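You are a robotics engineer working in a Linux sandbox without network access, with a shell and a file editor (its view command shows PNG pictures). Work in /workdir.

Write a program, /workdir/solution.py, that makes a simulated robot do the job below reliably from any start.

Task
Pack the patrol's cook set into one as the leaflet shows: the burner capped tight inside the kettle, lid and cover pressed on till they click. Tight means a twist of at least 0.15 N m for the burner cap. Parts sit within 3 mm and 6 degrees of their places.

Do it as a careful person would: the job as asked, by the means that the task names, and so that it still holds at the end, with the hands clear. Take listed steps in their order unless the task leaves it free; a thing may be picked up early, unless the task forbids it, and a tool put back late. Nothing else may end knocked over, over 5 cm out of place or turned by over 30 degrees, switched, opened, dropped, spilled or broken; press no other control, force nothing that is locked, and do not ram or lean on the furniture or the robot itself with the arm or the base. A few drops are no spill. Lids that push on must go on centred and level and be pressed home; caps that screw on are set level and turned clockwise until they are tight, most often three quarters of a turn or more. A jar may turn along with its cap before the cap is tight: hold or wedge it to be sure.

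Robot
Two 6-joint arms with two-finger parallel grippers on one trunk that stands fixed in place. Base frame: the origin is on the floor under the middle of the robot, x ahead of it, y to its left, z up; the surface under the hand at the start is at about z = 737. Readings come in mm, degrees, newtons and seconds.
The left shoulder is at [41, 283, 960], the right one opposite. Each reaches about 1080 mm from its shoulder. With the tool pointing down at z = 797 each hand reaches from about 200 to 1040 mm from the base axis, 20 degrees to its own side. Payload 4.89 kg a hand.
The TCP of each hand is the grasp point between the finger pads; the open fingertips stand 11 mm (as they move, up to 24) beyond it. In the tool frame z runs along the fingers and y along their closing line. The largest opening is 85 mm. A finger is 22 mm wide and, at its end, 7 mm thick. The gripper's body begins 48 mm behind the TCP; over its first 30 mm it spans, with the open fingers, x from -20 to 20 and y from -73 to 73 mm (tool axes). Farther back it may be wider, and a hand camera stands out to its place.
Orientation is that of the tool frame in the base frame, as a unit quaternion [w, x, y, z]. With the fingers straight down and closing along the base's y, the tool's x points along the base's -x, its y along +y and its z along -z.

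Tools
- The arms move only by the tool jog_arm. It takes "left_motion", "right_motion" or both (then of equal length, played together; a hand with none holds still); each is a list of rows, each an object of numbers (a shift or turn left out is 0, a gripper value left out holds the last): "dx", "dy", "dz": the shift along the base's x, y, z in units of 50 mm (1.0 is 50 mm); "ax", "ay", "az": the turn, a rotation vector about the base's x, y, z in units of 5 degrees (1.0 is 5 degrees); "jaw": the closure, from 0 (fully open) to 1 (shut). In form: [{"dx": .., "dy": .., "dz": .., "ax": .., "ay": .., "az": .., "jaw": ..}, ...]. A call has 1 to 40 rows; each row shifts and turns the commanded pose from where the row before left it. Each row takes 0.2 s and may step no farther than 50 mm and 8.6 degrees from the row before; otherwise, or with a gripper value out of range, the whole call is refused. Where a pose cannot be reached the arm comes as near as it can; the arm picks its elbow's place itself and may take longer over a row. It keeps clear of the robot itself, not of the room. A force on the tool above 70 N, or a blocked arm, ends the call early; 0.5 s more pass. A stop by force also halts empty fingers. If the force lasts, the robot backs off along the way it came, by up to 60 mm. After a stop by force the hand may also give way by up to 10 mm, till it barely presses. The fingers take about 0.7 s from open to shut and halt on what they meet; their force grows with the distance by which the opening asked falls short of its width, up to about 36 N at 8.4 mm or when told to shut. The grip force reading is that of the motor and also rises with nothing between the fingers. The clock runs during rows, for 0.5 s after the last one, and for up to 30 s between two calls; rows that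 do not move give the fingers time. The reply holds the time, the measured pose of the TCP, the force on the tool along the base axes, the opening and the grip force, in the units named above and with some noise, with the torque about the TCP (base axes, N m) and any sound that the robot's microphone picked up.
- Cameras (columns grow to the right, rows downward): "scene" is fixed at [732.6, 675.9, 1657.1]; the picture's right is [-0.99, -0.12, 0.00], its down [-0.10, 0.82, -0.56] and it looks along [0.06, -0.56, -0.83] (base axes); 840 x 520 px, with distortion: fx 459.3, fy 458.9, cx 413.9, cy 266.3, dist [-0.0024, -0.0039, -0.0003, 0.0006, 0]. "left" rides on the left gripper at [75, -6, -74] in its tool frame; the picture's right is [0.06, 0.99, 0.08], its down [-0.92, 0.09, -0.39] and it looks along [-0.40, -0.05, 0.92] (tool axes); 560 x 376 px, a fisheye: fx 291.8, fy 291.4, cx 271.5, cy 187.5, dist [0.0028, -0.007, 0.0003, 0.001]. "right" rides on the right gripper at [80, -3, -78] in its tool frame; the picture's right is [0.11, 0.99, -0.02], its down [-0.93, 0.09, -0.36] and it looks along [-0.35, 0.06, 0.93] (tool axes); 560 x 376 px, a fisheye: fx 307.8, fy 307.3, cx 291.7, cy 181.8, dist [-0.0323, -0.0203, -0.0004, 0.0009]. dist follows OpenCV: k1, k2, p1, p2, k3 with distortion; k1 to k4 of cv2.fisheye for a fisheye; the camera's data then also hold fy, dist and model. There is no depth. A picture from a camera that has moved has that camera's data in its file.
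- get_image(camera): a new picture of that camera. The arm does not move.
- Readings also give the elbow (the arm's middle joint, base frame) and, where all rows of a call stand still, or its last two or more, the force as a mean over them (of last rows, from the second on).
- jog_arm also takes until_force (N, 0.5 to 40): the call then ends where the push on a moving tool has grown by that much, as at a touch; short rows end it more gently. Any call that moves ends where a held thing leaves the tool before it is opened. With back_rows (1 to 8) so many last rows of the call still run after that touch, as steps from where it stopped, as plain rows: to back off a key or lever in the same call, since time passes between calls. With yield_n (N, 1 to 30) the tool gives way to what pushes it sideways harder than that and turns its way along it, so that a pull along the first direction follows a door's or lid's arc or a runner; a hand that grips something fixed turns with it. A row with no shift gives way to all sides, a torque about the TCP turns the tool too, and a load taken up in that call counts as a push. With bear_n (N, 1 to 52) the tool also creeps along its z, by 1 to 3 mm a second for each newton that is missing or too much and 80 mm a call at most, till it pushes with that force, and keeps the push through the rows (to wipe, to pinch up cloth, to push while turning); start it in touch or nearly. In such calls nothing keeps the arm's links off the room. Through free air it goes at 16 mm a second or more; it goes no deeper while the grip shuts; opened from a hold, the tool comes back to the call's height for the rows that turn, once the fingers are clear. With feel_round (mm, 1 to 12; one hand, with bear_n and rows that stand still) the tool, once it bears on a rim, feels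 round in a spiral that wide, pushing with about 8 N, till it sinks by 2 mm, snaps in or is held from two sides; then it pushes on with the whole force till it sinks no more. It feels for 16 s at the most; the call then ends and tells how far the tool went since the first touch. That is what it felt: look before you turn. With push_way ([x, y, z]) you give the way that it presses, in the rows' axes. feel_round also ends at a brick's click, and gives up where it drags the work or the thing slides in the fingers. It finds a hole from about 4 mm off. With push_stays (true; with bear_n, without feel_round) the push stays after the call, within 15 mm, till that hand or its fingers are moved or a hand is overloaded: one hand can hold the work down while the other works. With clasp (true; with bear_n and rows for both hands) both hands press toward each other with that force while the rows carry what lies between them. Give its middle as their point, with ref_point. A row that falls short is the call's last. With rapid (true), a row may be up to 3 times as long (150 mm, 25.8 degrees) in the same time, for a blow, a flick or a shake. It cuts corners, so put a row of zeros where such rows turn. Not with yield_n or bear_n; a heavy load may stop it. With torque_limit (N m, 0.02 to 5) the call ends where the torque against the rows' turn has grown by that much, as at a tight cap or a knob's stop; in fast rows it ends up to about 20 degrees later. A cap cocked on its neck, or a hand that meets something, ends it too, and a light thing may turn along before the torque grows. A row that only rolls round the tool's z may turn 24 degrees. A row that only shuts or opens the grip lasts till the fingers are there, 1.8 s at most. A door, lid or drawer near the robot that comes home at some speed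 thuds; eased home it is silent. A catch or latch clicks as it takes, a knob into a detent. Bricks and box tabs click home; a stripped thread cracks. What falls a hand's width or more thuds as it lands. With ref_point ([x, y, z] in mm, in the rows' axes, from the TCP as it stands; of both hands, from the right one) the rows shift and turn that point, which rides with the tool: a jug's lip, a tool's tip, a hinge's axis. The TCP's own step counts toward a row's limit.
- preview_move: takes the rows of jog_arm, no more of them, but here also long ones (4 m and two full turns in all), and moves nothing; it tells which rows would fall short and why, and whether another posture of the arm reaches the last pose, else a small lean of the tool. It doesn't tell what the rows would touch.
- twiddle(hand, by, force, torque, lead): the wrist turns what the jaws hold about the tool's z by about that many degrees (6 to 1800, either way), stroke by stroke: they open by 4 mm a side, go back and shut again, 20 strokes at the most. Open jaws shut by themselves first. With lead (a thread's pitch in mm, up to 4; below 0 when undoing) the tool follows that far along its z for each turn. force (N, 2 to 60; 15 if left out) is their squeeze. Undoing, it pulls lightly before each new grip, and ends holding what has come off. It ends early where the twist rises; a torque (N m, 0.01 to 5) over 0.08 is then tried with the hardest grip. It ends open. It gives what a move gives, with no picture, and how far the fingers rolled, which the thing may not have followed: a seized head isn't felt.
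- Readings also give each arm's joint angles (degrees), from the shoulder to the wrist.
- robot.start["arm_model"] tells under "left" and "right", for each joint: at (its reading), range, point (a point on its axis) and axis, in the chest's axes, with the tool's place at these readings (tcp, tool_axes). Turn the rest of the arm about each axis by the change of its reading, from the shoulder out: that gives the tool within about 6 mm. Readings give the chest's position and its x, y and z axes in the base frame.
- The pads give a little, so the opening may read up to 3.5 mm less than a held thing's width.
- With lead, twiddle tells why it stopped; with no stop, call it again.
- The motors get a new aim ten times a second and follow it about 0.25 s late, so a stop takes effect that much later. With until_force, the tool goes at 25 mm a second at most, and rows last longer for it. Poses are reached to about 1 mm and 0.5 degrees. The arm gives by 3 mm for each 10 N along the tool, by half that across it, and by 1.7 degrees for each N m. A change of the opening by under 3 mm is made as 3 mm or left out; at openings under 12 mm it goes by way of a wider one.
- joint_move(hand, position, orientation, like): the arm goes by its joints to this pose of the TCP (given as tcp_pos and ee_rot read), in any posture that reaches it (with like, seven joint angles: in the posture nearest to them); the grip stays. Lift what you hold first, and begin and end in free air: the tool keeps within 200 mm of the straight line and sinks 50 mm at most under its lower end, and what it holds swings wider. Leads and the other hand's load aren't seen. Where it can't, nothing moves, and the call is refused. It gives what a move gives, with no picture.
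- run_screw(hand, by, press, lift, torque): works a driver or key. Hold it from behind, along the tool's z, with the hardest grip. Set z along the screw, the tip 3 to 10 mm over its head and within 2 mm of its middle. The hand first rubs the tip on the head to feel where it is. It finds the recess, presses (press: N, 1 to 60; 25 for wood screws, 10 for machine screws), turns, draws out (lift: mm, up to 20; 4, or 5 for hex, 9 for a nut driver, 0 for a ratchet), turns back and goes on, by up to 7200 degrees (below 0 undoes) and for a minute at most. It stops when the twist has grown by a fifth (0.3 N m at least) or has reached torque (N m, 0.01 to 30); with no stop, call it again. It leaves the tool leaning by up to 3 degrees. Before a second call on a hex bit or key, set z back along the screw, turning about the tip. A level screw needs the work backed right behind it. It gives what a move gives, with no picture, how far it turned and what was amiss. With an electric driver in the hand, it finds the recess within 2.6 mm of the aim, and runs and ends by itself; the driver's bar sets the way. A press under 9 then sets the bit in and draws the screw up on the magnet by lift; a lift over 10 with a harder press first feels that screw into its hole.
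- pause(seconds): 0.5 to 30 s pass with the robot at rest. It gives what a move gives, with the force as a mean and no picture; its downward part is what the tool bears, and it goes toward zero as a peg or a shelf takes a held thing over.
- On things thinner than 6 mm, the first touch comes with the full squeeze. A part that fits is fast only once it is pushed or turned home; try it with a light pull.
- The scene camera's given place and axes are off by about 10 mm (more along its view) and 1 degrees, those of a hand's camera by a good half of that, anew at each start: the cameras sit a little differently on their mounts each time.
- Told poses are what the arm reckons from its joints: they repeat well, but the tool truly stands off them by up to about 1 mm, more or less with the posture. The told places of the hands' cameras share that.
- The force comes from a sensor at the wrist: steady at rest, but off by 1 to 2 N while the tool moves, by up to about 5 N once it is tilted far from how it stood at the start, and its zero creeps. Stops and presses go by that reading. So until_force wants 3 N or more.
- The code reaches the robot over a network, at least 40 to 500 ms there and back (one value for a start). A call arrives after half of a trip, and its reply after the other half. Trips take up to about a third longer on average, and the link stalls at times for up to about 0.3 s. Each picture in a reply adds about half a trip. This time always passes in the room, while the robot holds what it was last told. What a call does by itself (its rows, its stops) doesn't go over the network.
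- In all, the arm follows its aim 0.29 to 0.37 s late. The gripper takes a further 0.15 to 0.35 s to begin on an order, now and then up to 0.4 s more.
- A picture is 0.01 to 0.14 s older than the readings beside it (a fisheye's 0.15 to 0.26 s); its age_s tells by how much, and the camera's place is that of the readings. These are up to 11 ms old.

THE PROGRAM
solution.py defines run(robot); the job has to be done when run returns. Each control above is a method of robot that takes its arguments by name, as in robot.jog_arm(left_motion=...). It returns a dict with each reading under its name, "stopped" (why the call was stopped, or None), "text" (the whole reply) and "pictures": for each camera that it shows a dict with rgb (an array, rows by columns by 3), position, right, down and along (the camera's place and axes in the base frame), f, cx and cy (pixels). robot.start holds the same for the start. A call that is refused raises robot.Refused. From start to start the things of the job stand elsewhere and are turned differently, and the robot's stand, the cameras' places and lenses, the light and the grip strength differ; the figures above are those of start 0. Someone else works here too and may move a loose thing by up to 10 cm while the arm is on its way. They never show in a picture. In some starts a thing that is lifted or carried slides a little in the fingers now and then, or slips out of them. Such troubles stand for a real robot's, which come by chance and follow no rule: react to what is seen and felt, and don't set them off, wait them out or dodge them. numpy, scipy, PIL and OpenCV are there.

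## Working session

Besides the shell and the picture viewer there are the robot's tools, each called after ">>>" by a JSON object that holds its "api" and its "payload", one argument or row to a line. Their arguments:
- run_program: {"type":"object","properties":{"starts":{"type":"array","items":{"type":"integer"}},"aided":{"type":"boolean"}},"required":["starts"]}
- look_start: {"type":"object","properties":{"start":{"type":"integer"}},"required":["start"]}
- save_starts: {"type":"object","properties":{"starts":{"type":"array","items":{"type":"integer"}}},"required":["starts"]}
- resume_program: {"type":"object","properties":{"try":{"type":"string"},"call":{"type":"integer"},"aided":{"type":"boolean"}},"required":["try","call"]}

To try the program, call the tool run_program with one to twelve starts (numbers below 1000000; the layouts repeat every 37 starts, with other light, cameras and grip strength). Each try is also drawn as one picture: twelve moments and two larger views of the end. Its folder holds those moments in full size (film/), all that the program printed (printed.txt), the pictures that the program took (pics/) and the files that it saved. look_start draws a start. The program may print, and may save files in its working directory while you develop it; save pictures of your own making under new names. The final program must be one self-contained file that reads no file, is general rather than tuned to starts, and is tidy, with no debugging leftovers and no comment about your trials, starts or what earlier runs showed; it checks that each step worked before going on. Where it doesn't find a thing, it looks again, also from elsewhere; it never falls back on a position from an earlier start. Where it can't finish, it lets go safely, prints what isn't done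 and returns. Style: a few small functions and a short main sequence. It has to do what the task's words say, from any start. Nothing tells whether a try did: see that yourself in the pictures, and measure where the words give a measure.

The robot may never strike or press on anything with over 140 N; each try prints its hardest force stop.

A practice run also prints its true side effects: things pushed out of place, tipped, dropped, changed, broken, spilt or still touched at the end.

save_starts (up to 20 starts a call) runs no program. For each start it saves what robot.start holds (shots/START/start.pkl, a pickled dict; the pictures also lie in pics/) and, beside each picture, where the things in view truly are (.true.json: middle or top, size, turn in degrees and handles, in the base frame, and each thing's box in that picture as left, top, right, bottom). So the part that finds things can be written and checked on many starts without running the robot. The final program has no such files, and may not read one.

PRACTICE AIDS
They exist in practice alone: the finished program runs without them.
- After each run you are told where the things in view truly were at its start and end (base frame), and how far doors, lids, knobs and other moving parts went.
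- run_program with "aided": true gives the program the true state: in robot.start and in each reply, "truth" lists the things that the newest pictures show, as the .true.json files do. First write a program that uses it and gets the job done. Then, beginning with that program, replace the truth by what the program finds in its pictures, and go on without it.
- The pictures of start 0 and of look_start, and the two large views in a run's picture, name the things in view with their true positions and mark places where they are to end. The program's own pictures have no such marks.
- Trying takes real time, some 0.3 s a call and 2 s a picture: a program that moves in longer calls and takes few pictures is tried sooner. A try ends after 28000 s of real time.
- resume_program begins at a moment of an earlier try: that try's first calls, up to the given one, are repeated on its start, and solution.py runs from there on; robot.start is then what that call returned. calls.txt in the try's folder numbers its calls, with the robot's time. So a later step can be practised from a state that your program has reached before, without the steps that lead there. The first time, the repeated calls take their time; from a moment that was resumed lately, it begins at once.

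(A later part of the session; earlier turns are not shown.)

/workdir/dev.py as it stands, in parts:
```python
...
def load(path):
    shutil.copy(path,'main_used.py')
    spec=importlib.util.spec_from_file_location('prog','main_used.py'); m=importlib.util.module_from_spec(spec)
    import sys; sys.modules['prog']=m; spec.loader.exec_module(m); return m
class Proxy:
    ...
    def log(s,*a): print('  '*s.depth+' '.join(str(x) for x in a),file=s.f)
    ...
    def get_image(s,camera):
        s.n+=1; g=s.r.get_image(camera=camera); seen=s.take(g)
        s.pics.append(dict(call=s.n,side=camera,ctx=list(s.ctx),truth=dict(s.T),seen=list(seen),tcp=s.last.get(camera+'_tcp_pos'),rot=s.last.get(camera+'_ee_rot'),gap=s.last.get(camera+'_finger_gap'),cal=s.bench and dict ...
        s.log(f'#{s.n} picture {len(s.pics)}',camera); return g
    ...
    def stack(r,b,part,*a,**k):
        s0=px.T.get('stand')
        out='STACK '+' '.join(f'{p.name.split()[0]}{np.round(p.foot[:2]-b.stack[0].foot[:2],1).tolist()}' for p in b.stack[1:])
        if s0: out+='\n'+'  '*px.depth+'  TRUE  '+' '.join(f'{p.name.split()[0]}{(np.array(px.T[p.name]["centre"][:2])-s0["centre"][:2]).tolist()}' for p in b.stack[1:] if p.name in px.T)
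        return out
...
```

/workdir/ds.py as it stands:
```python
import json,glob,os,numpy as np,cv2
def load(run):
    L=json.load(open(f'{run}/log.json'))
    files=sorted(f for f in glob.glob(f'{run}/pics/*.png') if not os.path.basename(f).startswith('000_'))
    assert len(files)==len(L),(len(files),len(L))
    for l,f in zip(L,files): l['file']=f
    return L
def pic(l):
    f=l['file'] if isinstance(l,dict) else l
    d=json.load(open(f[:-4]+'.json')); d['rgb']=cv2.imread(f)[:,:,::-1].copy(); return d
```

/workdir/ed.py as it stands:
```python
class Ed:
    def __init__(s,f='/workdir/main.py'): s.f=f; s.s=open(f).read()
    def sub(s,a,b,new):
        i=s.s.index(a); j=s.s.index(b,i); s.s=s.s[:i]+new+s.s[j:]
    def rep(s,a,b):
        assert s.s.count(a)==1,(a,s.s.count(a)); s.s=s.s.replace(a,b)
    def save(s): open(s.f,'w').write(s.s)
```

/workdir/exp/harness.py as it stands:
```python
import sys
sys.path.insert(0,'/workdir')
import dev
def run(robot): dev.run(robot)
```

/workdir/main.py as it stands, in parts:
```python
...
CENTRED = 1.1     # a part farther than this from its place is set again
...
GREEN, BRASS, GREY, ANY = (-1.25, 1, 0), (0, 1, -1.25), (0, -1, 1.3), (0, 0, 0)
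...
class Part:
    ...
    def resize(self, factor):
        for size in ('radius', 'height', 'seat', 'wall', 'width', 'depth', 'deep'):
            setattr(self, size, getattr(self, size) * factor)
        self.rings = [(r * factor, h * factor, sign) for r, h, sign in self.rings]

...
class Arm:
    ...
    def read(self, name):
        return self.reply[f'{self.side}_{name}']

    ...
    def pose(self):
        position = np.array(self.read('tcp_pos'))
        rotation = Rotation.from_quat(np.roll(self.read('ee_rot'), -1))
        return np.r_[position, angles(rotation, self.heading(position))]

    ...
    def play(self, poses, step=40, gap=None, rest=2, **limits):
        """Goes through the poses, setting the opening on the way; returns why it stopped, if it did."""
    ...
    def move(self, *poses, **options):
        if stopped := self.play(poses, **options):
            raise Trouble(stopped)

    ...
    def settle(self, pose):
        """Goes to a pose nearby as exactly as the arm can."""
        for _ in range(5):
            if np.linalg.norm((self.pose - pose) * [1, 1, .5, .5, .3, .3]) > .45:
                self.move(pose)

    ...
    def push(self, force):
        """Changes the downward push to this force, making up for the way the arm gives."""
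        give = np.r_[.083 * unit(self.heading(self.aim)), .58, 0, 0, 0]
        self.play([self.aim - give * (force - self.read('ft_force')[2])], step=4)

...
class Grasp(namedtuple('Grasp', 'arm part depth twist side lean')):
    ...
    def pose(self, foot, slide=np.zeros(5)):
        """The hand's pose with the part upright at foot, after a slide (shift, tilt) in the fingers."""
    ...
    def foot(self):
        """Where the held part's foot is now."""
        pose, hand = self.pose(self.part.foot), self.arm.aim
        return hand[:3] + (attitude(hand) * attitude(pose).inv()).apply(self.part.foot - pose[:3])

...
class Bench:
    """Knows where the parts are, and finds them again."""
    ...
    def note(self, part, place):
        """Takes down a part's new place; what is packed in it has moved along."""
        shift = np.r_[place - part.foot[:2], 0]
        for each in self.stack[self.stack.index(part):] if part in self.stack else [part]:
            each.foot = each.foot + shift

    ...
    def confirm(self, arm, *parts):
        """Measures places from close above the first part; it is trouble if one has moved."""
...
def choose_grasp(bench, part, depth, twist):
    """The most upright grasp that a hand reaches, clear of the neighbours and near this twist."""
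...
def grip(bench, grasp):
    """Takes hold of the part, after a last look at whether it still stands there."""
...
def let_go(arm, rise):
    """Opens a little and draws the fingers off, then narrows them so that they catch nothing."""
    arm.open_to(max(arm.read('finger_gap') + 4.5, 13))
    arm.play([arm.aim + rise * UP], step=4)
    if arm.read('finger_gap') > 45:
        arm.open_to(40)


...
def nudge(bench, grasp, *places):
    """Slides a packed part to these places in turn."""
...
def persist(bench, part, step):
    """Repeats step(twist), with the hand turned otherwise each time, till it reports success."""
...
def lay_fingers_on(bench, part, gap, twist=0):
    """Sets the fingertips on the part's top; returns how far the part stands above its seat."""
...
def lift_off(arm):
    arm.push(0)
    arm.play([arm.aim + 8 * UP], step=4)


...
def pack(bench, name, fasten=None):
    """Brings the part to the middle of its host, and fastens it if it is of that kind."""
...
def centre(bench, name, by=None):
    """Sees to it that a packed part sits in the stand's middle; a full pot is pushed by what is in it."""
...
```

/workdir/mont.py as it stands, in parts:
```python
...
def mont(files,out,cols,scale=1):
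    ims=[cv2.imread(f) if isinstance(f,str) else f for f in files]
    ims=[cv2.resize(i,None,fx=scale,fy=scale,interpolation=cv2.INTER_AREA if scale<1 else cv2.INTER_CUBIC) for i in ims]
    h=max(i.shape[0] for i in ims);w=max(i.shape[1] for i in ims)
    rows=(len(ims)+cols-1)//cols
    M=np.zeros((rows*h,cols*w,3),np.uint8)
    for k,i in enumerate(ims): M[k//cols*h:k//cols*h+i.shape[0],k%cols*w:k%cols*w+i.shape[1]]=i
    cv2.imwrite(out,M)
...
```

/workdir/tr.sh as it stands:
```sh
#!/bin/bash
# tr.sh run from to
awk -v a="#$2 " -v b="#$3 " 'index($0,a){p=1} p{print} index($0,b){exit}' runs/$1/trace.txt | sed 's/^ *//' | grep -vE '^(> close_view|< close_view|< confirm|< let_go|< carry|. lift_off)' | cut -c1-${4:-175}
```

```bash
cd /workdir && cat >> dev.py <<'E'
def restore(m,px,run,call,packed):
    L=json.load(open(f'/workdir/runs/{run}/log.json')); L=[l for l in L if l['call']<=call and l['cal']]
    b=m.Bench(px); c=L[-1]['cal']; b.z=c['z']; b.area=np.load(f'/workdir/runs/{run}/area.npy'); px.bench=b
    for n,p in b.parts.items(): p.resize(c['scale']); p.foot=np.array(c['feet'][n])
    for a in b.arms: a.camera_error[:]=[l for l in L if l['side']==a.side][-1]['cal']['err']
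    b.working=b.arms[L[-1]['side']=='right']; b.stack=list(b.parts.values())[:packed]
    return b
def show(m,px,b,names):
    b.confirm(b.working,b.stack[0],*[b.parts[n] for n in names]); s=b.stack[0].foot[:2]; T=px.T
    print('seen',' '.join(f'{n[:2]}{(b.parts[n].foot[:2]-s).round(1)}' for n in names),'| true',' '.join(f"{p.name[:2]}{(np.array(T[p.name]['centre'][:2])-T['stand']['centre'][:2]).astype(int)}" for p in b.stack[1:]))
E
grep -n "pictures'\]\[side\]" main.py; cat > solution.py <<'E'
import sys,os,json
sys.path.insert(0,'/workdir')
import dev, numpy as np
def body(m,px):
    C=json.load(open('/workdir/exp/cfg.json'))
    px.start['pictures']={s:px.get_image(s)['pictures'][s] for s in('left','right')}
    b=dev.restore(m,px,C['run'],C['call'],C['packed']); arm=b.working; part=b.stack[-1]
    N=['large billy','small billy','kettle',part.name]
    dev.show(m,px,b,N)
    for force,d in C['drags']:
        m.lay_fingers_on(b,part,gap=C['gap']); p0=arm.pose
        if force: arm.push(force)
        arm.move(arm.aim+np.r_[d,0,0,0,0],step=1); f=arm.read('ft_force')
        m.lift_off(arm); print(force,d,'hand',(arm.pose-p0)[:2],f)
        dev.show(m,px,b,N)
def run(robot): dev.run(robot,body=body)
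E
echo '{"run":"021_start124","call":432,"packed":8,"gap":24,"drags":[[40,[-3,2]],[0,[3,0]],[4,[-3,0]],[4,[0,3]],[15,[0,-3]]]}' > exp/cfg.json
```

```text
255:        camera, to_tool = robot.start['pictures'][side], attitude(self.aim).inv()
```

>>> {"api": "resume_program", "payload": {
  "try": "021_start124",
  "call": 432,
  "aided": true
}}

```text
start 124: the program ran to its end; ended at 977 s after 57 calls; force stops 0; side effects: none; picture: runs/022_start124/film.png
truly, at the start (base frame, mm): cooker stand middle [707.0, 146.0, 773.0], turned -65.0 degrees; large billy middle [583.0, 306.0, 775.0], turned -67.0 degrees; medium billy middle [872.0, -54.0, 777.0], turned 167.0 degrees; small billy middle [620.0, -115.0, 779.0], turned -81.0 degrees; camp kettle middle [832.0, -276.0, 779.0], turned 60.0 degrees; spirit burner middle [575.0, 28.0, 762.0], turned -154.0 degrees; flame ring middle [524.0, 487.0, 758.0], turned 76.0 degrees; simmer ring middle [505.0, 611.0, 756.0], turned -81.0 degrees; burner cap middle [552.0, 143.0, 759.0], turned 178.0 degrees; camp kettle lid middle [640.0, 575.0, 760.0], turned -161.0 degrees; cooker cover middle [746.0, 387.0, 786.0], turned -71.0 degrees; cook set leaflet middle [1001.0, 334.0, 880.0], turned -66.0 degrees
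truly, at the end (base frame, mm): cooker stand middle [707.0, 146.0, 773.0], turned -65.0 degrees; large billy middle [708.0, 146.0, 779.0], turned -83.0 degrees; medium billy middle [708.0, 145.0, 784.0], turned -179.0 degrees; small billy middle [708.0, 145.0, 790.0], turned -68.0 degrees; camp kettle middle [708.0, 144.0, 794.0], turned 86.0 degrees; simmer ring middle [505.0, 611.0, 756.0], turned -81.0 degrees; burner cap middle [706.0, 143.0, 795.0], turned -113.0 degrees; camp kettle lid middle [640.0, 575.0, 760.0], turned -161.0 degrees; cooker cover middle [746.0, 387.0, 786.0], turned -71.0 degrees; cook set leaflet middle [1001.0, 334.0, 880.0], turned -66.0 degrees
seen la[ 1.  -0.2] sm[ 1.7 -1.8] ke[ 4.2 -2.7] ca[ 3.4 -2. ] | true la[1 0] me[ 1 -1] sm[ 1 -2] ke[ 4 -3] bu[ 3 -2] fl[ 3 -1] ca[ 3 -2]
40 [-3, 2] hand [-2.8  2.4] [3.3, -2.7, 38.7]
seen la[0.7 0.1] sm[ 0.7 -0.7] ke[ 1.8 -1.2] ca[-0.3 -2.3] | true la[1 0] me[ 1 -1] sm[ 0 -1] ke[ 2 -1] bu[-1 -2] fl[-1 -3] ca[-1 -2]
0 [3, 0] hand [2.5 0. ] [0.1, -0.1, 1.0]
seen la[0.6 0.2] sm[ 0.8 -0.7] ke[ 2.  -1.3] ca[ 1.8 -2.1] | true la[1 0] me[ 1 -1] sm[ 1 -1] ke[ 2 -1] bu[ 2 -2] fl[ 1 -3] ca[ 2 -2]
4 [-3, 0] hand [-3.   0.1] [1.1, 0.0, 4.5]
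seen la[0.7 0.2] sm[ 0.7 -0.8] ke[ 1.7 -1.3] ca[-0.7 -2.5] | true la[1 0] me[ 1 -1] sm[ 0 -1] ke[ 2 -1] bu[-1 -3] fl[-2 -3] ca[-1 -3]
4 [0, 3] hand [-0.1  3.2] [0.1, -1.2, 4.8]
seen la[0.7 0.2] sm[ 0.7 -0.5] ke[ 1.4 -0.6] ca[-0.4  0. ] | true la[1 0] me[1 0] sm[0 0] ke[1 0] bu[-1  1] fl[-2  0] ca[-1  1]
15 [0, -3] hand [-0.1 -3.5] [0.9, 1.3, 14.8]
seen la[ 0.8 -0.1] sm[ 0.9 -1.4] ke[ 1.6 -1.9] ca[-0.8 -2.6] | true la[1 0] me[ 1 -1] sm[ 1 -1] ke[ 1 -2] bu[-1 -3] fl[-2 -3] ca[-1 -3]
END calls 57 pictures 13 time 977 cpu 1
```

```bash
cd /workdir && echo '{"run":"021_start116","call":414,"packed":10,"gap":0,"drags":[[2,[-2,2]],[4,[2,0]],[4,[0,-2]],[35,[-3,0]],[3,[2,0]]]}' > exp/cfg.json
```

```text
(no output)
```

>>> {"api": "resume_program", "payload": {
  "try": "021_start116",
  "call": 414,
  "aided": true
}}

```text
start 116: the program ran to its end; ended at 1005 s after 58 calls; force stops 0; side effects: none; picture: runs/023_start116/film.png
truly, at the start (base frame, mm): cooker stand middle [893.0, 184.0, 770.0], turned -169.0 degrees; large billy middle [642.0, 226.0, 771.0], turned -88.0 degrees; medium billy middle [749.0, -134.0, 773.0], turned -167.0 degrees; small billy middle [838.0, -273.0, 775.0], turned 162.0 degrees; camp kettle middle [793.0, 364.0, 775.0], turned 95.0 degrees; spirit burner middle [501.0, 527.0, 758.0], turned -176.0 degrees; flame ring middle [733.0, 150.0, 755.0], turned -95.0 degrees; simmer ring middle [751.0, 64.0, 753.0], turned 83.0 degrees; burner cap middle [612.0, 415.0, 756.0], turned -84.0 degrees; camp kettle lid middle [718.0, 506.0, 757.0], turned -42.0 degrees; cooker cover middle [925.0, -71.0, 782.0], turned -64.0 degrees
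truly, at the end (base frame, mm): cooker stand middle [681.0, 33.0, 770.0], turned 175.0 degrees; large billy middle [682.0, 33.0, 775.0], turned -104.0 degrees; medium billy middle [684.0, 31.0, 781.0], turned -156.0 degrees; small billy middle [682.0, 30.0, 786.0], turned -178.0 degrees; camp kettle middle [681.0, 30.0, 790.0], turned 60.0 degrees; camp kettle lid middle [681.0, 30.0, 824.0], turned -82.0 degrees; cooker cover middle [925.0, -71.0, 782.0], turned -64.0 degrees; cook set leaflet middle [1092.0, 248.0, 889.0], turned -79.0 degrees
seen la[ 0.2 -0.1] sm[ 0.4 -0.3] ke[ 0.2 -0.3] li[ 0.3 -0.4] | true la[1 0] me[ 2 -1] sm[ 0 -1] ke[ 1 -1] bu[ 3 -2] fl[ 3 -3] ca[ 3 -2] si[ 3 -3] li[ 1 -1]
2 [-2, 2] hand [-2.6  2.2] [0.4, 0.0, 0.3]
seen la[ 0.1 -0.1] sm[ 0.4 -0.4] ke[ 0.3 -0.3] li[ 0.4 -0.5] | true la[1 0] me[ 2 -1] sm[ 1 -1] ke[ 1 -1] bu[ 3 -2] fl[ 3 -3] ca[ 3 -2] si[ 4 -3] li[ 1 -1]
4 [2, 0] hand [ 1.8 -0.2] [-0.3, -0.7, 3.5]
seen la[ 0.2 -0.1] sm[ 1.4 -0.7] ke[ 1.5 -0.7] li[ 1.6 -0.8] | true la[1 0] me[ 3 -1] sm[ 2 -1] ke[ 2 -1] bu[ 4 -3] fl[ 4 -3] ca[ 4 -3] si[ 5 -3] li[ 2 -1]
4 [0, -2] hand [-0.5 -1.5] [1.0, 1.2, 4.5]
seen la[ 0.2 -0.2] sm[ 1.3 -1.7] ke[ 1.4 -2.2] li[ 1.3 -2.2] | true la[1 0] me[ 3 -2] sm[ 1 -2] ke[ 2 -3] bu[ 4 -4] fl[ 4 -5] ca[ 4 -4] si[ 4 -4] li[ 2 -3]
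35 [-3, 0] hand [-2.7 -0.4] [3.7, 1.0, 37.2]
seen la[ 0.  -0.1] sm[-0.5 -2. ] ke[-1.3 -2.5] li[-1.2 -2.7] | true la[1 0] me[ 2 -2] sm[ 0 -2] ke[-1 -3] bu[ 1 -4] fl[ 1 -5] ca[ 1 -4] si[ 2 -5] li[-1 -3]
3 [2, 0] hand [ 1.7 -0.3] [0.0, 0.1, 3.5]
seen la[ 0.1 -0.2] sm[ 0.5 -2.3] ke[-0.1 -2.9] li[-0.2 -3.1] | true la[1 0] me[ 3 -2] sm[ 1 -3] ke[ 0 -3] bu[ 2 -5] fl[ 2 -5] ca[ 2 -5] si[ 3 -5] li[ 0 -3]
END calls 58 pictures 13 time 1004 cpu 1
```

```bash
cd /workdir && cat > /tmp/e.py <<'E'
import sys; sys.path.insert(0,'/workdir')
from ed import Ed
e=Ed()
e.rep("PLAY = 3.2        # room between the walls of two nested pots\n","")
e.sub("def nudge(","def persist(",'''def nudge(bench, grasp, shift):
    """Lifts a packed part a hair and sets it down shifted."""
    grip(bench, grasp)
    grasp.arm.settle(grasp.pose(grasp.part.foot + np.r_[shift, .7]))
    let_go(grasp.arm, grasp.depth + 3)
    bench.note(grasp.part, grasp.part.foot[:2] + shift)


''')
e.rep("""def lay_fingers_on(bench, part, gap, twist=0):""","""def lay_fingers_on(bench, part, twist=0):""")
e.rep("""    arm = bench.working
    bench.confirm(arm, part)
    top =""","""    arm, gap = bench.working, part.width - 24 if part.width > 35 else 0
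    bench.confirm(arm, part)
    top =""")
e.rep("lay_fingers_on(bench, part, gap=max(part.width - 28, 0))","lay_fingers_on(bench, part)")
e.rep("lay_fingers_on(bench, cap, gap=24, twist","lay_fingers_on(bench, cap, twist")
e.rep("lay_fingers_on(bench, lid, gap=0)","lay_fingers_on(bench, lid)")
e.rep("def sits_home(",'''def drag(bench, shift, force):
    """Slides the topmost packed part under the fingertips; with a firm push the pots come half way along."""
    arm, part = bench.working, bench.stack[-1]
    lay_fingers_on(bench, part)
    arm.push(arm.read('ft_force')[2] + force)
    arm.play([arm.aim + np.r_[shift, 0, 0, 0, 0]], step=1)
    lift_off(arm)
    bench.note(part, part.foot[:2] + shift)


def sits_home(''')
e.sub("def centre(","def run(",'''def centre(bench, name, host='stand'):
    """Checks that a packed part sits in the middle of the host, and shifts it there if it doesn't."""
    def step(twist):
        bench.confirm(bench.working, bench.parts[host], part)
        shift = (bench.parts[host].foot - part.foot)[:2]
        if np.linalg.norm(shift) < next(allowances):
            return True
        if part is not bench.stack[-1]:
            drag(bench, 1.8 * shift, force=30)
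        elif host == 'kettle':
            drag(bench, shift, force=2)
        else:
            nudge(bench, choose_grasp(bench, part, part.depth, twist), shift)

    part, allowances = bench.parts[name], iter(np.linspace(CENTRED, 2.8, 10))
    persist(bench, part, step)


''')
e.sub("        for name in ('large billy', 'medium","        pack(bench, 'cover'","""        for name in ('large billy', 'medium billy', 'small billy', 'kettle'):
            pack(bench, name)
            centre(bench, name)
        pack(bench, 'burner')
        pack(bench, 'flame ring')
        pack(bench, 'cap', screw_tight)
        centre(bench, 'small billy')
        centre(bench, 'cap', 'kettle')
        pack(bench, 'simmer ring')
        centre(bench, 'simmer ring', 'kettle')
        pack(bench, 'lid', press_home)
        centre(bench, 'small billy')
        centre(bench, 'lid')
""")
e.rep("28, 13.5, 45.5, 0, 56, 7, 10, BRASS","28, 13.5, 45.5, 0, 56, 6.5, 10, BRASS")
e.rep("drop=6.5)","drop=7.5)")
e.save()
E
python3 /tmp/e.py && cp exp/harness.py solution.py && python3 -c "import main"
cat > t_leaf.py <<'E'
import glob,json,numpy as np
R={'cooker stand':83,'large billy':77,'medium billy':71,'small billy':65,'camp kettle':60,'spirit burner':24,'flame ring':16,'simmer ring':28,'burner cap':24,'camp kettle lid':48,'cooker cover':86}
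from scipy.spatial import ConvexHull
out=[]
for d in sorted(glob.glob('shots/*'),key=lambda s:int(s.split('/')[1])):
    T={}
    for f in glob.glob(d+'/pics/*.true.json'):
        J=json.load(open(f)); J=J if isinstance(J,list) else next(v for v in J.values() if isinstance(v,list))
        T.update({t['name']:t for t in J})
    l=T.get('cook set leaflet'); others=set(T)-set(R)-{'cook set leaflet'}
    if not l: out.append(f'{d[6:]}: none {others or ""}'); continue
    c=np.array(l['centre'][:2]); u=np.array([np.cos(np.radians(l['yaw'])),np.sin(np.radians(l['yaw']))]); v=u[::-1]*[-1,1]
    pts=np.array([c+a*u*l['size'][0]/2+b*v*l['size'][1]/2 for a in np.linspace(-1,1,21) for b in(-1,1)])
    g={n:np.linalg.norm(pts-T[n]['centre'][:2],axis=1).min()-R[n] for n in R if n in T}; n=min(g,key=g.get)
    rims=np.vstack([np.array(T[k]['centre'][:2])+R[k]*np.c_[np.cos(np.arange(0,6.3,.2)),np.sin(np.arange(0,6.3,.2))] for k in g]); H=ConvexHull(rims).equations
    out.append(f"{d[6:]}: {n.split()[-1]} {g[n]:.0f} hull {(pts@H[:,:2].T+H[:,2]).max(1).min():.0f} {others or ''}"); last=l
print('; '.join(out)); print(last)
E
python3 t_leaf.py
```

```text
0: none ; 1: none ; 2: none ; 3: none ; 4: none ; 5: none ; 6: none ; 7: none ; 8: none ; 9: none ; 10: none ; 11: none ; 12: none ; 13: cover 31 hull 31 ; 14: none ; 15: none ; 16: none ; 17: none ; 18: none ; 19: none ; 20: none ; 21: none ; 22: none ; 23: none ; 24: none ; 25: none ; 26: none ; 27: none ; 28: none ; 29: none ; 30: none ; 31: none ; 32: none ; 33: none ; 34: none ; 35: none ; 36: none ; 37: none ; 38: none ; 74: none 
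{'name': 'cook set leaflet', 'centre': [1001.0, 334.0, 880.0], 'size': [412.0, 189.0, 260.0], 'yaw': -66.0, 'tilt': 0, 'foot_top_z': [749.0, 1010.0], 'box': [127, 214, 392, 404]}
```

>>> {"api": "run_program", "payload": {
  "starts": [125,126,127,128,129,130],
  "aided": true
}}

```text
start 125: the program ran to its end; ended at 896 s after 456 calls; force stops 0; side effects: none; picture: runs/024_start125/film.png
truly, at the start (base frame, mm): cooker stand middle [784.0, 106.0, 772.0], turned -88.0 degrees; large billy middle [780.0, -383.0, 774.0], turned 28.0 degrees; medium billy middle [829.0, -139.0, 776.0], turned -120.0 degrees; small billy middle [657.0, -181.0, 778.0], turned -95.0 degrees; camp kettle middle [544.0, 211.0, 778.0], turned 105.0 degrees; spirit burner middle [489.0, 418.0, 760.0], turned 60.0 degrees; flame ring middle [542.0, 26.0, 756.0], turned -60.0 degrees; simmer ring middle [612.0, -45.0, 754.0], turned 28.0 degrees; burner cap middle [518.0, 328.0, 758.0], turned 19.0 degrees; camp kettle lid middle [713.0, 538.0, 759.0], turned 130.0 degrees; cooker cover middle [721.0, 316.0, 786.0], turned -87.0 degrees
truly, at the end (base frame, mm): cooker stand middle [728.0, 56.0, 772.0], turned -93.0 degrees; large billy middle [729.0, 55.0, 778.0], turned 59.0 degrees; cooker cover middle [728.0, 56.0, 830.0], turned -108.0 degrees
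END calls 456 pictures 108 time 896 cpu 45

start 126: the program ran to its end; ended at 914 s after 438 calls; force stops 0; side effects: none; picture: runs/024_start126/film.png
truly, at the start (base frame, mm): cooker stand middle [774.0, 34.0, 765.0], turned -71.0 degrees; large billy middle [829.0, -138.0, 767.0], turned -95.0 degrees; medium billy middle [696.0, -362.0, 769.0], turned -78.0 degrees; small billy middle [615.0, 206.0, 771.0], turned -83.0 degrees; camp kettle middle [674.0, -149.0, 771.0], turned 46.0 degrees; spirit burner middle [531.0, 461.0, 754.0], turned 51.0 degrees; flame ring middle [609.0, -36.0, 750.0], turned 44.0 degrees; simmer ring middle [865.0, 175.0, 748.0], turned -40.0 degrees; burner cap middle [639.0, 335.0, 751.0], turned -114.0 degrees; camp kettle lid middle [718.0, 486.0, 752.0], turned -164.0 degrees; cooker cover middle [777.0, 286.0, 779.0], turned -77.0 degrees; cook set leaflet middle [1054.0, 146.0, 875.0], turned -72.0 degrees
truly, at the end (base frame, mm): cooker stand middle [774.0, 34.0, 765.0], turned -71.0 degrees; large billy middle [774.0, 34.0, 771.0], turned -83.0 degrees; cooker cover middle [774.0, 34.0, 822.0], turned -96.0 degrees
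356s #163 kettle: the kettle was not where it had been; trying again
END calls 438 pictures 116 time 914 cpu 62

start 127: the program ran to its end; ended at 409 s after 166 calls; force stops 0; side effects: none; picture: runs/024_start127/film.png
truly, at the start (base frame, mm): cooker stand middle [765.0, 4.0, 762.0], turned -100.0 degrees; large billy middle [776.0, -236.0, 764.0], turned -5.0 degrees; medium billy middle [584.0, -323.0, 766.0], turned -6.0 degrees; small billy middle [557.0, -125.0, 768.0], turned -152.0 degrees; camp kettle middle [820.0, 266.0, 768.0], turned 55.0 degrees; spirit burner middle [611.0, 559.0, 750.0], turned -156.0 degrees; flame ring middle [681.0, 363.0, 746.0], turned 0.0 degrees; simmer ring middle [614.0, 88.0, 744.0], turned -139.0 degrees; burner cap middle [557.0, 10.0, 747.0], turned -167.0 degrees; camp kettle lid middle [871.0, 420.0, 748.0], turned -96.0 degrees; cooker cover middle [620.0, 246.0, 776.0], turned 174.0 degrees
truly, at the end (base frame, mm): cooker stand middle [752.0, 169.0, 762.0], turned -94.0 degrees; large billy middle [777.0, 3.0, 764.0], turned 13.0 degrees; medium billy middle [584.0, -323.0, 766.0], turned -6.0 degrees; small billy middle [557.0, -125.0, 768.0], turned -152.0 degrees; camp kettle middle [832.0, 292.0, 768.0], turned 49.0 degrees; spirit burner middle [611.0, 559.0, 750.0], turned -156.0 degrees; flame ring middle [681.0, 363.0, 746.0], turned 0.0 degrees; simmer ring middle [614.0, 88.0, 744.0], turned -139.0 degrees; burner cap middle [557.0, 10.0, 747.0], turned -167.0 degrees; camp kettle lid middle [871.0, 420.0, 748.0], turned -96.0 degrees; cooker cover middle [605.0, 263.0, 776.0], turned -180.0 degrees
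210s #79 large billy: the fingers did not close on it; trying again
228s #86 large billy: the fingers did not close on it; trying again
248s #95 large billy: the fingers did not close on it; trying again
275s #108 large billy: the fingers did not close on it; trying again
294s #116 large billy: the fingers did not close on it; trying again
311s #123 large billy: the fingers did not close on it; trying again
330s #131 large billy: the fingers did not close on it; trying again
348s #138 large billy: the fingers did not close on it; trying again
371s #148 large billy: the fingers did not close on it; trying again
396s #161 large billy: the fingers did not close on it; trying again
400s #163 Stopped: the large billy would not go to its place. Not packed: medium billy, small billy, kettle, burner, flame ring, cap, simmer ring, lid, cover.
END calls 166 pictures 38 time 409 cpu 43

start 128: the program ran to its end; ended at 1218 s after 554 calls; force stops 0; side effects: none; picture: runs/024_start128/film.png
truly, at the start (base frame, mm): cooker stand middle [861.0, -10.0, 755.0], turned -171.0 degrees; large billy middle [911.0, -183.0, 757.0], turned -77.0 degrees; medium billy middle [688.0, 175.0, 759.0], turned -141.0 degrees; small billy middle [725.0, -206.0, 761.0], turned -70.0 degrees; camp kettle middle [816.0, -450.0, 761.0], turned -65.0 degrees; spirit burner middle [673.0, 18.0, 744.0], turned -98.0 degrees; flame ring middle [645.0, -55.0, 740.0], turned 94.0 degrees; simmer ring middle [711.0, -64.0, 738.0], turned -100.0 degrees; burner cap middle [792.0, 393.0, 741.0], turned 56.0 degrees; camp kettle lid middle [954.0, 432.0, 742.0], turned 109.0 degrees; cooker cover middle [851.0, 272.0, 769.0], turned -71.0 degrees
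truly, at the end (base frame, mm): cooker stand middle [796.0, 35.0, 755.0], turned -170.0 degrees; large billy middle [795.0, 34.0, 761.0], turned -61.0 degrees; cooker cover middle [796.0, 35.0, 811.0], turned -88.0 degrees
374s #162 small billy: the small billy was not where it had been; trying again
END calls 554 pictures 133 time 1218 cpu 65

start 129: the program ran to its end; ended at 1347 s after 625 calls; force stops 0; side effects: none; picture: runs/024_start129/film.png
truly, at the start (base frame, mm): cooker stand middle [883.0, -63.0, 761.0], turned -180.0 degrees; large billy middle [850.0, -357.0, 763.0], turned -90.0 degrees; medium billy middle [610.0, -476.0, 765.0], turned -89.0 degrees; small billy middle [686.0, -252.0, 767.0], turned -122.0 degrees; camp kettle middle [724.0, 141.0, 767.0], turned 154.0 degrees; spirit burner middle [721.0, 318.0, 750.0], turned -22.0 degrees; flame ring middle [727.0, -57.0, 746.0], turned -17.0 degrees; simmer ring middle [701.0, -123.0, 744.0], turned -27.0 degrees; burner cap middle [844.0, 368.0, 747.0], turned 4.0 degrees; camp kettle lid middle [998.0, 368.0, 748.0], turned 71.0 degrees; cooker cover middle [967.0, 155.0, 774.0], turned -86.0 degrees
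truly, at the end (base frame, mm): cooker stand middle [796.0, -13.0, 761.0], turned -177.0 degrees; large billy middle [796.0, -13.0, 767.0], turned -65.0 degrees; cooker cover middle [796.0, -13.0, 815.0], turned -100.0 degrees
226s #84 stand: stopped in row 8 (right hand): the held thing left the tool; the commanded pose is now the measured one; trying again
283s #114 stand: the stand was not where it had been; trying again
469s #195 small billy: stopped in row 5 (right hand): the held thing left the tool; the commanded pose is now the measured one; trying again
782s #366 flame ring: it came to rest 7 mm off its height; trying again
END calls 625 pictures 141 time 1347 cpu 72

start 130: the program ran to its end; ended at 506 s after 197 calls; force stops 0; side effects: cook kettle on the floor; picture: runs/024_start130/film.png
truly, at the start (base frame, mm): cooker stand middle [734.0, 3.0, 763.0], turned -79.0 degrees; large billy middle [814.0, -193.0, 765.0], turned -104.0 degrees; medium billy middle [764.0, -451.0, 767.0], turned 137.0 degrees; small billy middle [616.0, -281.0, 769.0], turned 75.0 degrees; camp kettle middle [599.0, 221.0, 769.0], turned 98.0 degrees; spirit burner middle [566.0, 15.0, 751.0], turned 94.0 degrees; flame ring middle [515.0, 377.0, 747.0], turned 92.0 degrees; simmer ring middle [586.0, 435.0, 745.0], turned -78.0 degrees; burner cap middle [576.0, 336.0, 748.0], turned -84.0 degrees; camp kettle lid middle [712.0, 411.0, 750.0], turned 19.0 degrees; cooker cover middle [792.0, 209.0, 776.0], turned -89.0 degrees
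truly, at the end (base frame, mm): cooker stand middle [598.0, 259.0, 763.0], turned -74.0 degrees; large billy middle [816.0, -192.0, 765.0], turned -104.0 degrees; medium billy middle [764.0, -451.0, 767.0], turned 137.0 degrees; small billy middle [616.0, -281.0, 769.0], turned 75.0 degrees; camp kettle middle [353.0, -179.0, 29.0], turned -103.0 degrees; spirit burner middle [566.0, 15.0, 751.0], turned 94.0 degrees; flame ring middle [499.0, 424.0, 747.0], turned 71.0 degrees; simmer ring middle [586.0, 435.0, 745.0], turned -78.0 degrees; burner cap middle [576.0, 384.0, 748.0], turned -115.0 degrees; camp kettle lid middle [712.0, 411.0, 750.0], turned 19.0 degrees; cooker cover middle [806.0, 235.0, 776.0], turned -95.0 degrees
210s #79 large billy: it came to rest 52 mm off its height; trying again
263s #109 large billy: the stand was not where it had been; trying again
345s #137 large billy: it came to rest 83 mm off its height; trying again
466s #193 Stopped: not found upright on the table: kettle. Not packed: large billy, medium billy, small billy, kettle, burner, flame ring, cap, simmer ring, lid, cover.
END calls 197 pictures 72 time 506 cpu 132
```

```bash
cd /workdir && grep -A12 "< calibrate" runs/024_start127/trace.txt | tail -13 | cut -c1-200; ./tr.sh 024_start127 68 82 190 | grep -v "^> locate"
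```

```text
  < calibrate  z 737.7 scale 1.0369 cam [[0.41, -0.2, -0.06, -2.8, -2.5, 1.35], [-0.5, -0.48, 0.32, 2.18, -4.98, -4.14]]
      <stand [766.6, 3.7, 737.7]> ERR [1.6, -0.3] tilt 0 z [737.0, 787.0]
      <large billy [776.1, -236.5, 737.7]> ERR [0.1, -0.5] tilt 0 z [737.0, 791.0]
      <medium billy [584.6, -323.1, 737.7]> ERR [0.6, -0.1] tilt 0 z [737.0, 795.0]
      <small billy [557.4, -125.8, 737.7]> ERR [0.4, -0.8] tilt 0 z [737.0, 799.0]
      <kettle [821.4, 265.7, 737.7]> ERR [1.4, -0.3] tilt 0 z [737.0, 799.0]
      <burner [611.2, 559.2, 737.7]> ERR [0.2, 0.2] tilt 0 z [737.0, 763.0]
      <flame ring [681.5, 363.5, 737.7]> ERR [0.5, 0.5] tilt 0 z [737.0, 755.0]
      <cap [557.8, 9.6, 737.7]> ERR [0.8, -0.4] tilt 0 z [737.0, 757.0]
      <simmer ring [615.0, 87.4, 737.7]> ERR [1.0, -0.6] tilt 0 z [737.0, 751.0]
      <lid [871.5, 419.8, 737.7]> ERR [0.5, -0.2] tilt 0 z [737.0, 760.0]
      <cover [620.9, 245.9, 737.7]> ERR [0.9, -0.1] tilt 0 z [737.0, 814.0]
< survey  
#68 190.2s R 4 [0, 0, 0, 0, 0, 0] [13.0]  -> [797.3, -68.1, 810.5] F [0.3, 0.5, 0.2] Tz 0.0 gap 12.7  
#69 191.9s R 5 [0.0, 0.0, 9.7, 0.0, 0.0, 0.0]   -> [797.3, -68.1, 820.3] F [0.2, 0.3, -0.4] Tz 0.0 gap 12.7  
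< transfer  
> confirm(right, <large billy [766.5, 3.6, 741.7]>)
#70 195.3s R 13 [22.0, 37.3, 89.8, 0.8, 9.1, -60.0] [85.0]  -> [818.6, -30.9, 910.4] F [0.3, -0.3, -0.1] Tz -0.02 gap 84.8  
#71 picture 28 right
< locate [[767.56, 3.39],0.40] ERR [0.6, -0.6] tilt 0 z [737.0, 791.0]
< persist  
< pack  STACK large[1.1, -0.3]
TRUE  large[15.0, -165.0]
> centre(large billy)
> persist(<large billy [767.6, 3.4, 741.7]>)
> confirm(right, <stand [766.5, 3.6, 737.7]>, <large billy [767.6, 3.4, 741.7]>)
#72 197.3s R 5 [0.6, -0.2, 7.7, -0.2, -0.2, -0.0] [85.0]  -> [819.7, -30.9, 917.7] F [0.2, -0.4, -0.1] Tz -0.02 gap 84.8  
#73 picture 29 right
< locate [[770.59, 7.25],0.35] ERR [18.6, -161.7] tilt 0 z [737.0, 787.0]
< locate [[767.65, 3.31],0.42] ERR [0.7, -0.7] tilt 0 z [737.0, 791.0]
> choose_grasp(<large billy [767.7, 3.3, 741.7]>, 6.74, 0)
< choose_grasp Grasp(right,<large billy [767.7, 3.3, 741.7]>,6.74,0,-1,0) 
> nudge(Grasp(right,<large billy [767.7, 3.3, 741.7]>,6.74,0,-1,0), [2.94, 3.95])
> grip(Grasp(right,<large billy [767.7, 3.3, 741.7]>,6.74,0,-1,0))
#74 202.1s R 14 [-23.4, -38.0, -91.8, -1.7, -11.6, 59.9] [13.0]  -> [796.2, -69.5, 826.0] F [0.2, 0.3, 0.5] Tz 0.0 gap 13.3  
#75 203.5s R 3 [0.0, 0.3, 0.0, 0.0, 0.1, 0.0]   -> [796.1, -69.5, 826.1] F [0.1, 0.2, 0.4] Tz 0.01 gap 13.3  
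#76 204.9s R 3 [0.1, 0.3, -0.0, 0.0, 0.1, 0.0]   -> [796.4, -68.3, 826.0] F [0.1, 0.1, 0.1] Tz 0.0 gap 13.3  
#77 206.2s R 3 [-0.1, -0.3, 0.0, 0.0, -0.2, -0.0]   -> [796.2, -69.3, 826.2] F [-0.3, 0.1, 0.3] Tz 0.01 gap 13.3  
#78 208.2s R 6 [0.0, 0.2, -13.8, 0.0, -0.2, -0.0]  {'until_force': 3.5} -> [796.2, -69.4, 812.5] F [-0.1, 0.1, 0.5] Tz 0.0 gap 13.3  
#79 210.4s R 4 [0, 0, 0, 0, 0, 0] [0.0]  -> [796.3, -69.1, 814.7] F [-0.2, 0.3, 4.9] Tz -0.01 gap 0.0  
<! grip Trouble the fingers did not close on it
<! nudge Trouble the fingers did not close on it
PRINT large billy: the fingers did not close on it; trying again
> let_go(right, 22)
#80 212.7s R 4 [0, 0, 0, 0, 0, 0] [13.0]  -> [796.3, -69.1, 814.7] F [0.2, 0.0, 0.3] Tz 0.0 gap 12.7  
#81 215.1s R 8 [0.0, 0.0, 22.0, 0.0, 0.0, 0.0]   -> [796.2, -69.3, 834.2] F [0.2, 0.2, -0.2] Tz -0.01 gap 12.7  
> confirm(right, <stand [770.6, 7.3, 737.7]>, <large billy [767.7, 3.3, 741.7]>)
#82 218.7s R 14 [27.6, 41.9, 83.7, 1.6, 11.9, -59.8] [85.0]  -> [824.5, -27.7, 918.6] F [0.2, -0.2, -0.1] Tz -0.01 gap 85.2  
```

```bash
cd /workdir && grep -E "< calibrate|touch_table" runs/024_start130/trace.txt | cut -c1-200; grep -A11 "< calibrate" runs/024_start130/trace.txt | tail -11 | cut -c1-200; ./tr.sh 024_start130 58 80 190 | grep -v "^> locate"
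```

```text
  < calibrate  z 739.0 scale 1.0029 cam [[0.23, -0.41, 0.1, 0.39, -1.1, 3.43], [0.13, 0.12, -0.52, 1.21, 0.44, -9.1]]
  > touch_table(right)
  < touch_table 739.20 
  > touch_table(left)
  < touch_table 738.80 
  < calibrate  z 739.0 scale 1.0073 cam [[0.32, -0.45, 0.09, -0.16, -3.63, 1.75], [0.38, 0.14, -0.55, -0.08, -1.0, -10.56]]
      <stand [733.9, 3.8, 739.0]> ERR [-0.1, 0.8] tilt 0 z [738.0, 787.0]
      <large billy [814.3, -193.3, 739.0]> ERR [0.3, -0.3] tilt 0 z [738.0, 791.0]
      <medium billy [764.0, -450.3, 739.0]> ERR [0.0, 0.7] tilt 0 z [738.0, 795.0]
      <small billy [616.9, -281.2, 739.0]> ERR [0.9, -0.2] tilt 0 z [738.0, 799.0]
      <kettle [598.9, 221.3, 739.0]> ERR [-0.1, 0.3] tilt 0 z [738.0, 799.0]
      <burner [565.9, 15.6, 739.0]> ERR [-0.1, 0.6] tilt 0 z [738.0, 764.0]
      <flame ring [514.2, 377.1, 739.0]> ERR [-0.8, 0.1] tilt 0 z [738.0, 756.0]
      <cap [575.6, 336.1, 739.0]> ERR [-0.4, 0.1] tilt 0 z [738.0, 758.0]
      <simmer ring [585.1, 435.5, 739.0]> ERR [-0.9, 0.5] tilt 0 z [738.0, 752.0]
      <lid [710.9, 410.8, 739.0]> ERR [-1.1, -0.2] tilt 0 z [738.0, 761.0]
      <cover [792.4, 209.3, 739.0]> ERR [0.4, 0.3] tilt 0 z [738.0, 814.0]
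#58 picture 24 right
< locate [[814.52, -193.36],0.65] ERR [0.5, -0.4] tilt 0 z [738.0, 791.0]
> transfer(Grasp(right,<large billy [814.5, -193.4, 739.0]>,6.55,0,-1,0), [734.46, 3.83, 742.88], 0)
> grip(Grasp(right,<large billy [814.5, -193.4, 739.0]>,6.55,0,-1,0))
#59 172.8s R 7 [-56.9, -85.4, -89.4, 0.8, -6.5, 0.1] [16.0]  -> [823.5, -268.6, 821.6] F [-0.2, 0.3, -0.4] Tz 0.0 gap 15.5  
#60 picture 25 right
< locate [[814.2, -193.72],0.50] ERR [0.2, -0.7] tilt 0 z [738.0, 791.0]
#61 175.1s R 6 [0.1, 0.1, -13.5, -0.1, -0.1, 0.1]  {'until_force': 3.5} -> [823.6, -268.5, 808.4] F [-0.4, 0.3, 0.4] Tz 0.0 gap 15.5  
#62 177.0s R 4 [0, 0, 0, 0, 0, 0] [0.0]  -> [823.7, -268.4, 808.6] F [-0.4, 0.4, -0.2] Tz 0.0 gap 3.2  
< grip  
> seen_slide(Grasp(right,<large billy [814.5, -193.4, 739.0]>,6.55,0,-1,0))
#63 picture 26 right
< seen_slide [-0.27, 0.07, -0.04, -0.32, 0.1] true [815.0, -193.0, 765.0] tilt 0 z [738.0, 791.0]
> carry(Grasp(right,<large billy [814.5, -193.4, 739.0]>,6.55,0,-1,0), [734.46, 3.83, 742.88])
#64 181.7s R 18 [-60.2, 202.5, 63.3, 0.1, 0.1, 15.6]   -> [764.0, -66.6, 872.2] F [1.3, -3.9, -1.0] Tz -0.02 gap 4.3  
> lower(Grasp(right,<large billy [814.5, -193.4, 739.0]>,6.55,0,-1,0), [734.46, 3.83, 742.88], [-0.27, 0.07, -0.04, -0.32, 0.1], 0)
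> seen_slide(Grasp(right,<large billy [814.5, -193.4, 739.0]>,6.55,0,-1,0))
#65 picture 27 right
< seen_slide [0.05, 0.28, 2.67, -0.47, -1.43] true [741.0, -10.0, 799.0] tilt 23 z [736.0, 863.0]
#66 183.5s R 3 [0.7, 0.6, 0.0, -0.9, 1.2, -0.1]   -> [763.9, -66.2, 872.4] F [1.2, -3.7, -0.4] Tz -0.08 gap 4.3  
#67 184.8s R 3 [0.3, 0.3, -0.3, -0.1, 0.2, 0.0]   -> [764.7, -65.8, 872.7] F [1.0, -2.6, -1.4] Tz -0.04 gap 4.3  
#68 186.2s R 3 [-0.1, 0.1, -0.4, 0.0, -0.0, 0.1]   -> [764.8, -66.0, 871.9] F [0.8, -4.1, -0.4] Tz -0.03 gap 4.3  
#69 187.5s R 3 [-0.2, 0.2, -0.0, 0.0, -0.0, 0.1]   -> [764.7, -66.0, 871.9] F [1.1, -3.6, -0.6] Tz -0.04 gap 4.3  
#70 189.1s R 30 [-0.1, 0.2, -62.1, 0.0, -0.0, 0.1]  {'until_force': 3.5} -> [763.9, -65.7, 866.8] F [0.1, -0.3, -3.0] Tz -0.02 gap 4.0 STOP stopped in row 4 (right hand): the force on the to
<! lower Trouble it came to rest 52 mm off its height
#71 190.6s R 4 [0, 0, 0, 0, 0, 0] [0.0]  -> [764.7, -65.2, 867.4] F [-0.2, 0.1, -3.2] Tz -0.01 gap 4.0  
> carry(Grasp(right,<large billy [814.5, -193.4, 739.0]>,6.55,0,-1,0), [814.52, -193.36, 739.0], margin=35)
#72 194.8s R 17 [59.8, -202.6, 24.8, 0.4, -1.8, -15.5]   -> [823.8, -267.7, 891.7] F [-0.2, 0.4, -2.6] Tz 0.0 gap 4.0  
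> lower(Grasp(right,<large billy [814.5, -193.4, 739.0]>,6.55,0,-1,0), [814.52, -193.36, 739.0], [-0.27, 0.07, -0.04, -0.32, 0.1])
> seen_slide(Grasp(right,<large billy [814.5, -193.4, 739.0]>,6.55,0,-1,0))
#73 picture 28 right
< seen_slide [0.06, 0.11, 2.52, 0.47, -1.47] true [816.0, -208.0, 819.0] tilt 23 z [755.0, 883.0]
#74 196.4s R 3 [1.0, -0.6, 0.0, 0.9, 1.7, -0.2]   -> [824.6, -268.5, 891.6] F [-0.7, 0.7, -2.1] Tz 0.0 gap 4.0  
#75 204.6s R 39 [0.1, -0.1, -85.9, 0.1, 0.0, -0.0]  {'until_force': 3.5} -> [824.8, -268.0, 809.7] F [-0.7, 0.7, 0.0] Tz -0.01 gap 3.2 STOP stopped in row 37 (right hand): the force on the t
#76 205.9s R 3 [0.0, -0.6, 0.3, 0.1, 0.1, -0.0]   -> [824.8, -268.1, 809.7] F [-0.6, 0.3, -0.5] Tz -0.02 gap 3.2  
#77 207.3s R 3 [0.0, -0.3, 0.1, 0.1, 0.1, -0.0]   -> [825.5, -268.9, 810.3] F [-1.1, 0.8, -1.0] Tz 0.01 gap 3.2  
#78 208.7s R 3 [-0.3, 0.1, -0.1, 0.1, 0.1, -0.0]   -> [824.3, -269.0, 809.9] F [-0.5, 0.2, -0.9] Tz -0.01 gap 3.2  
#79 210.2s R 3 [0.3, 0.2, 0.0, 0.1, 0.1, -0.0]   -> [824.8, -268.3, 809.8] F [-0.3, 0.4, -1.0] Tz 0.01 gap 3.2  
< lower  
<! transfer Trouble it came to rest 52 mm off its height
PRINT large billy: it came to rest 52 mm off its height; trying again
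> let_go(right, 22)
#80 212.1s R 4 [0, 0, 0, 0, 0, 0] [13.0]  -> [824.8, -268.3, 809.8] F [-0.7, 0.5, -0.1] Tz 0.01 gap 13.0  
```

```bash
cd /workdir && ./tr.sh 024_start127 58 67 190 | grep -v "^> locate" | cut -c1-170; python3 -c "
from ds import *; from mont import mont
a=load('runs/024_start130'); b=load('runs/024_start127')
mont([a[25]['file'],a[26]['file'],a[27]['file'],b[25]['file'],b[26]['file'],b[28]['file']],'v/m.png',3,.8)"
```

```text
#58 picture 24 right
< locate [[776.42, -236.44],0.68] ERR [0.4, -0.4] tilt 0 z [737.0, 791.0]
> transfer(Grasp(right,<large billy [776.4, -236.4, 737.7]>,6.74,0,-1,0), [766.47, 3.64, 741.74], 0)
> grip(Grasp(right,<large billy [776.4, -236.4, 737.7]>,6.74,0,-1,0))
#59 170.9s R 7 [-56.3, -87.6, -83.7, 0.9, -12.4, 0.1] [16.1]  -> [781.9, -314.4, 821.9] F [0.3, 0.3, 0.5] Tz 0.0 gap 16.4  
#60 picture 25 right
< locate [[776.07, -236.53],0.44] ERR [0.1, -0.5] tilt 0 z [737.0, 791.0]
#61 173.1s R 6 [-0.0, 0.2, -13.7, 0.1, 0.1, 0.1]  {'until_force': 3.5} -> [781.8, -314.0, 808.4] F [0.1, 0.2, 0.3] Tz 0.01 gap 16.4  
#62 175.2s R 4 [0, 0, 0, 0, 0, 0] [0.0]  -> [781.7, -314.0, 808.4] F [0.0, -0.1, 0.5] Tz 0.05 gap 3.6  
< grip  
> seen_slide(Grasp(right,<large billy [776.4, -236.4, 737.7]>,6.74,0,-1,0))
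#63 picture 26 right
< seen_slide [-0.42, 0.3, -0.08, -0.15, -0.02] true [776.0, -236.0, 764.0] tilt 0 z [737.0, 791.0]
> carry(Grasp(right,<large billy [776.4, -236.4, 737.7]>,6.74,0,-1,0), [766.47, 3.64, 741.74])
#64 180.0s R 19 [13.3, 245.4, 64.7, 0.1, 0.1, 17.7]   -> [795.1, -68.6, 872.7] F [0.1, -0.4, -2.6] Tz -0.01 gap 4.4  
> lower(Grasp(right,<large billy [776.4, -236.4, 737.7]>,6.74,0,-1,0), [766.47, 3.64, 741.74], [-0.42, 0.3, -0.08, -0.15, -0.02], 0)
> seen_slide(Grasp(right,<large billy [776.4, -236.4, 737.7]>,6.74,0,-1,0))
#65 picture 27 right
< seen_slide [0.23, 0.37, -0.29, 0.29, -2.81] true [770.0, -6.0, 805.0] tilt 18 z [751.0, 858.0]
#66 181.5s R 3 [1.8, 0.4, 0.0, -0.7, 2.8, 0.1]   -> [796.8, -68.6, 872.7] F [-0.4, 0.3, -3.0] Tz -0.01 gap 4.4  
#67 188.4s R 31 [0.1, 0.2, -65.8, 0.0, -0.2, 0.0]  {'until_force': 3.5} -> [797.3, -68.1, 810.6] F [0.2, 0.1, -1.3] Tz 0.0 gap 3.6 STOP stopped in row 31 (right hand): th
```

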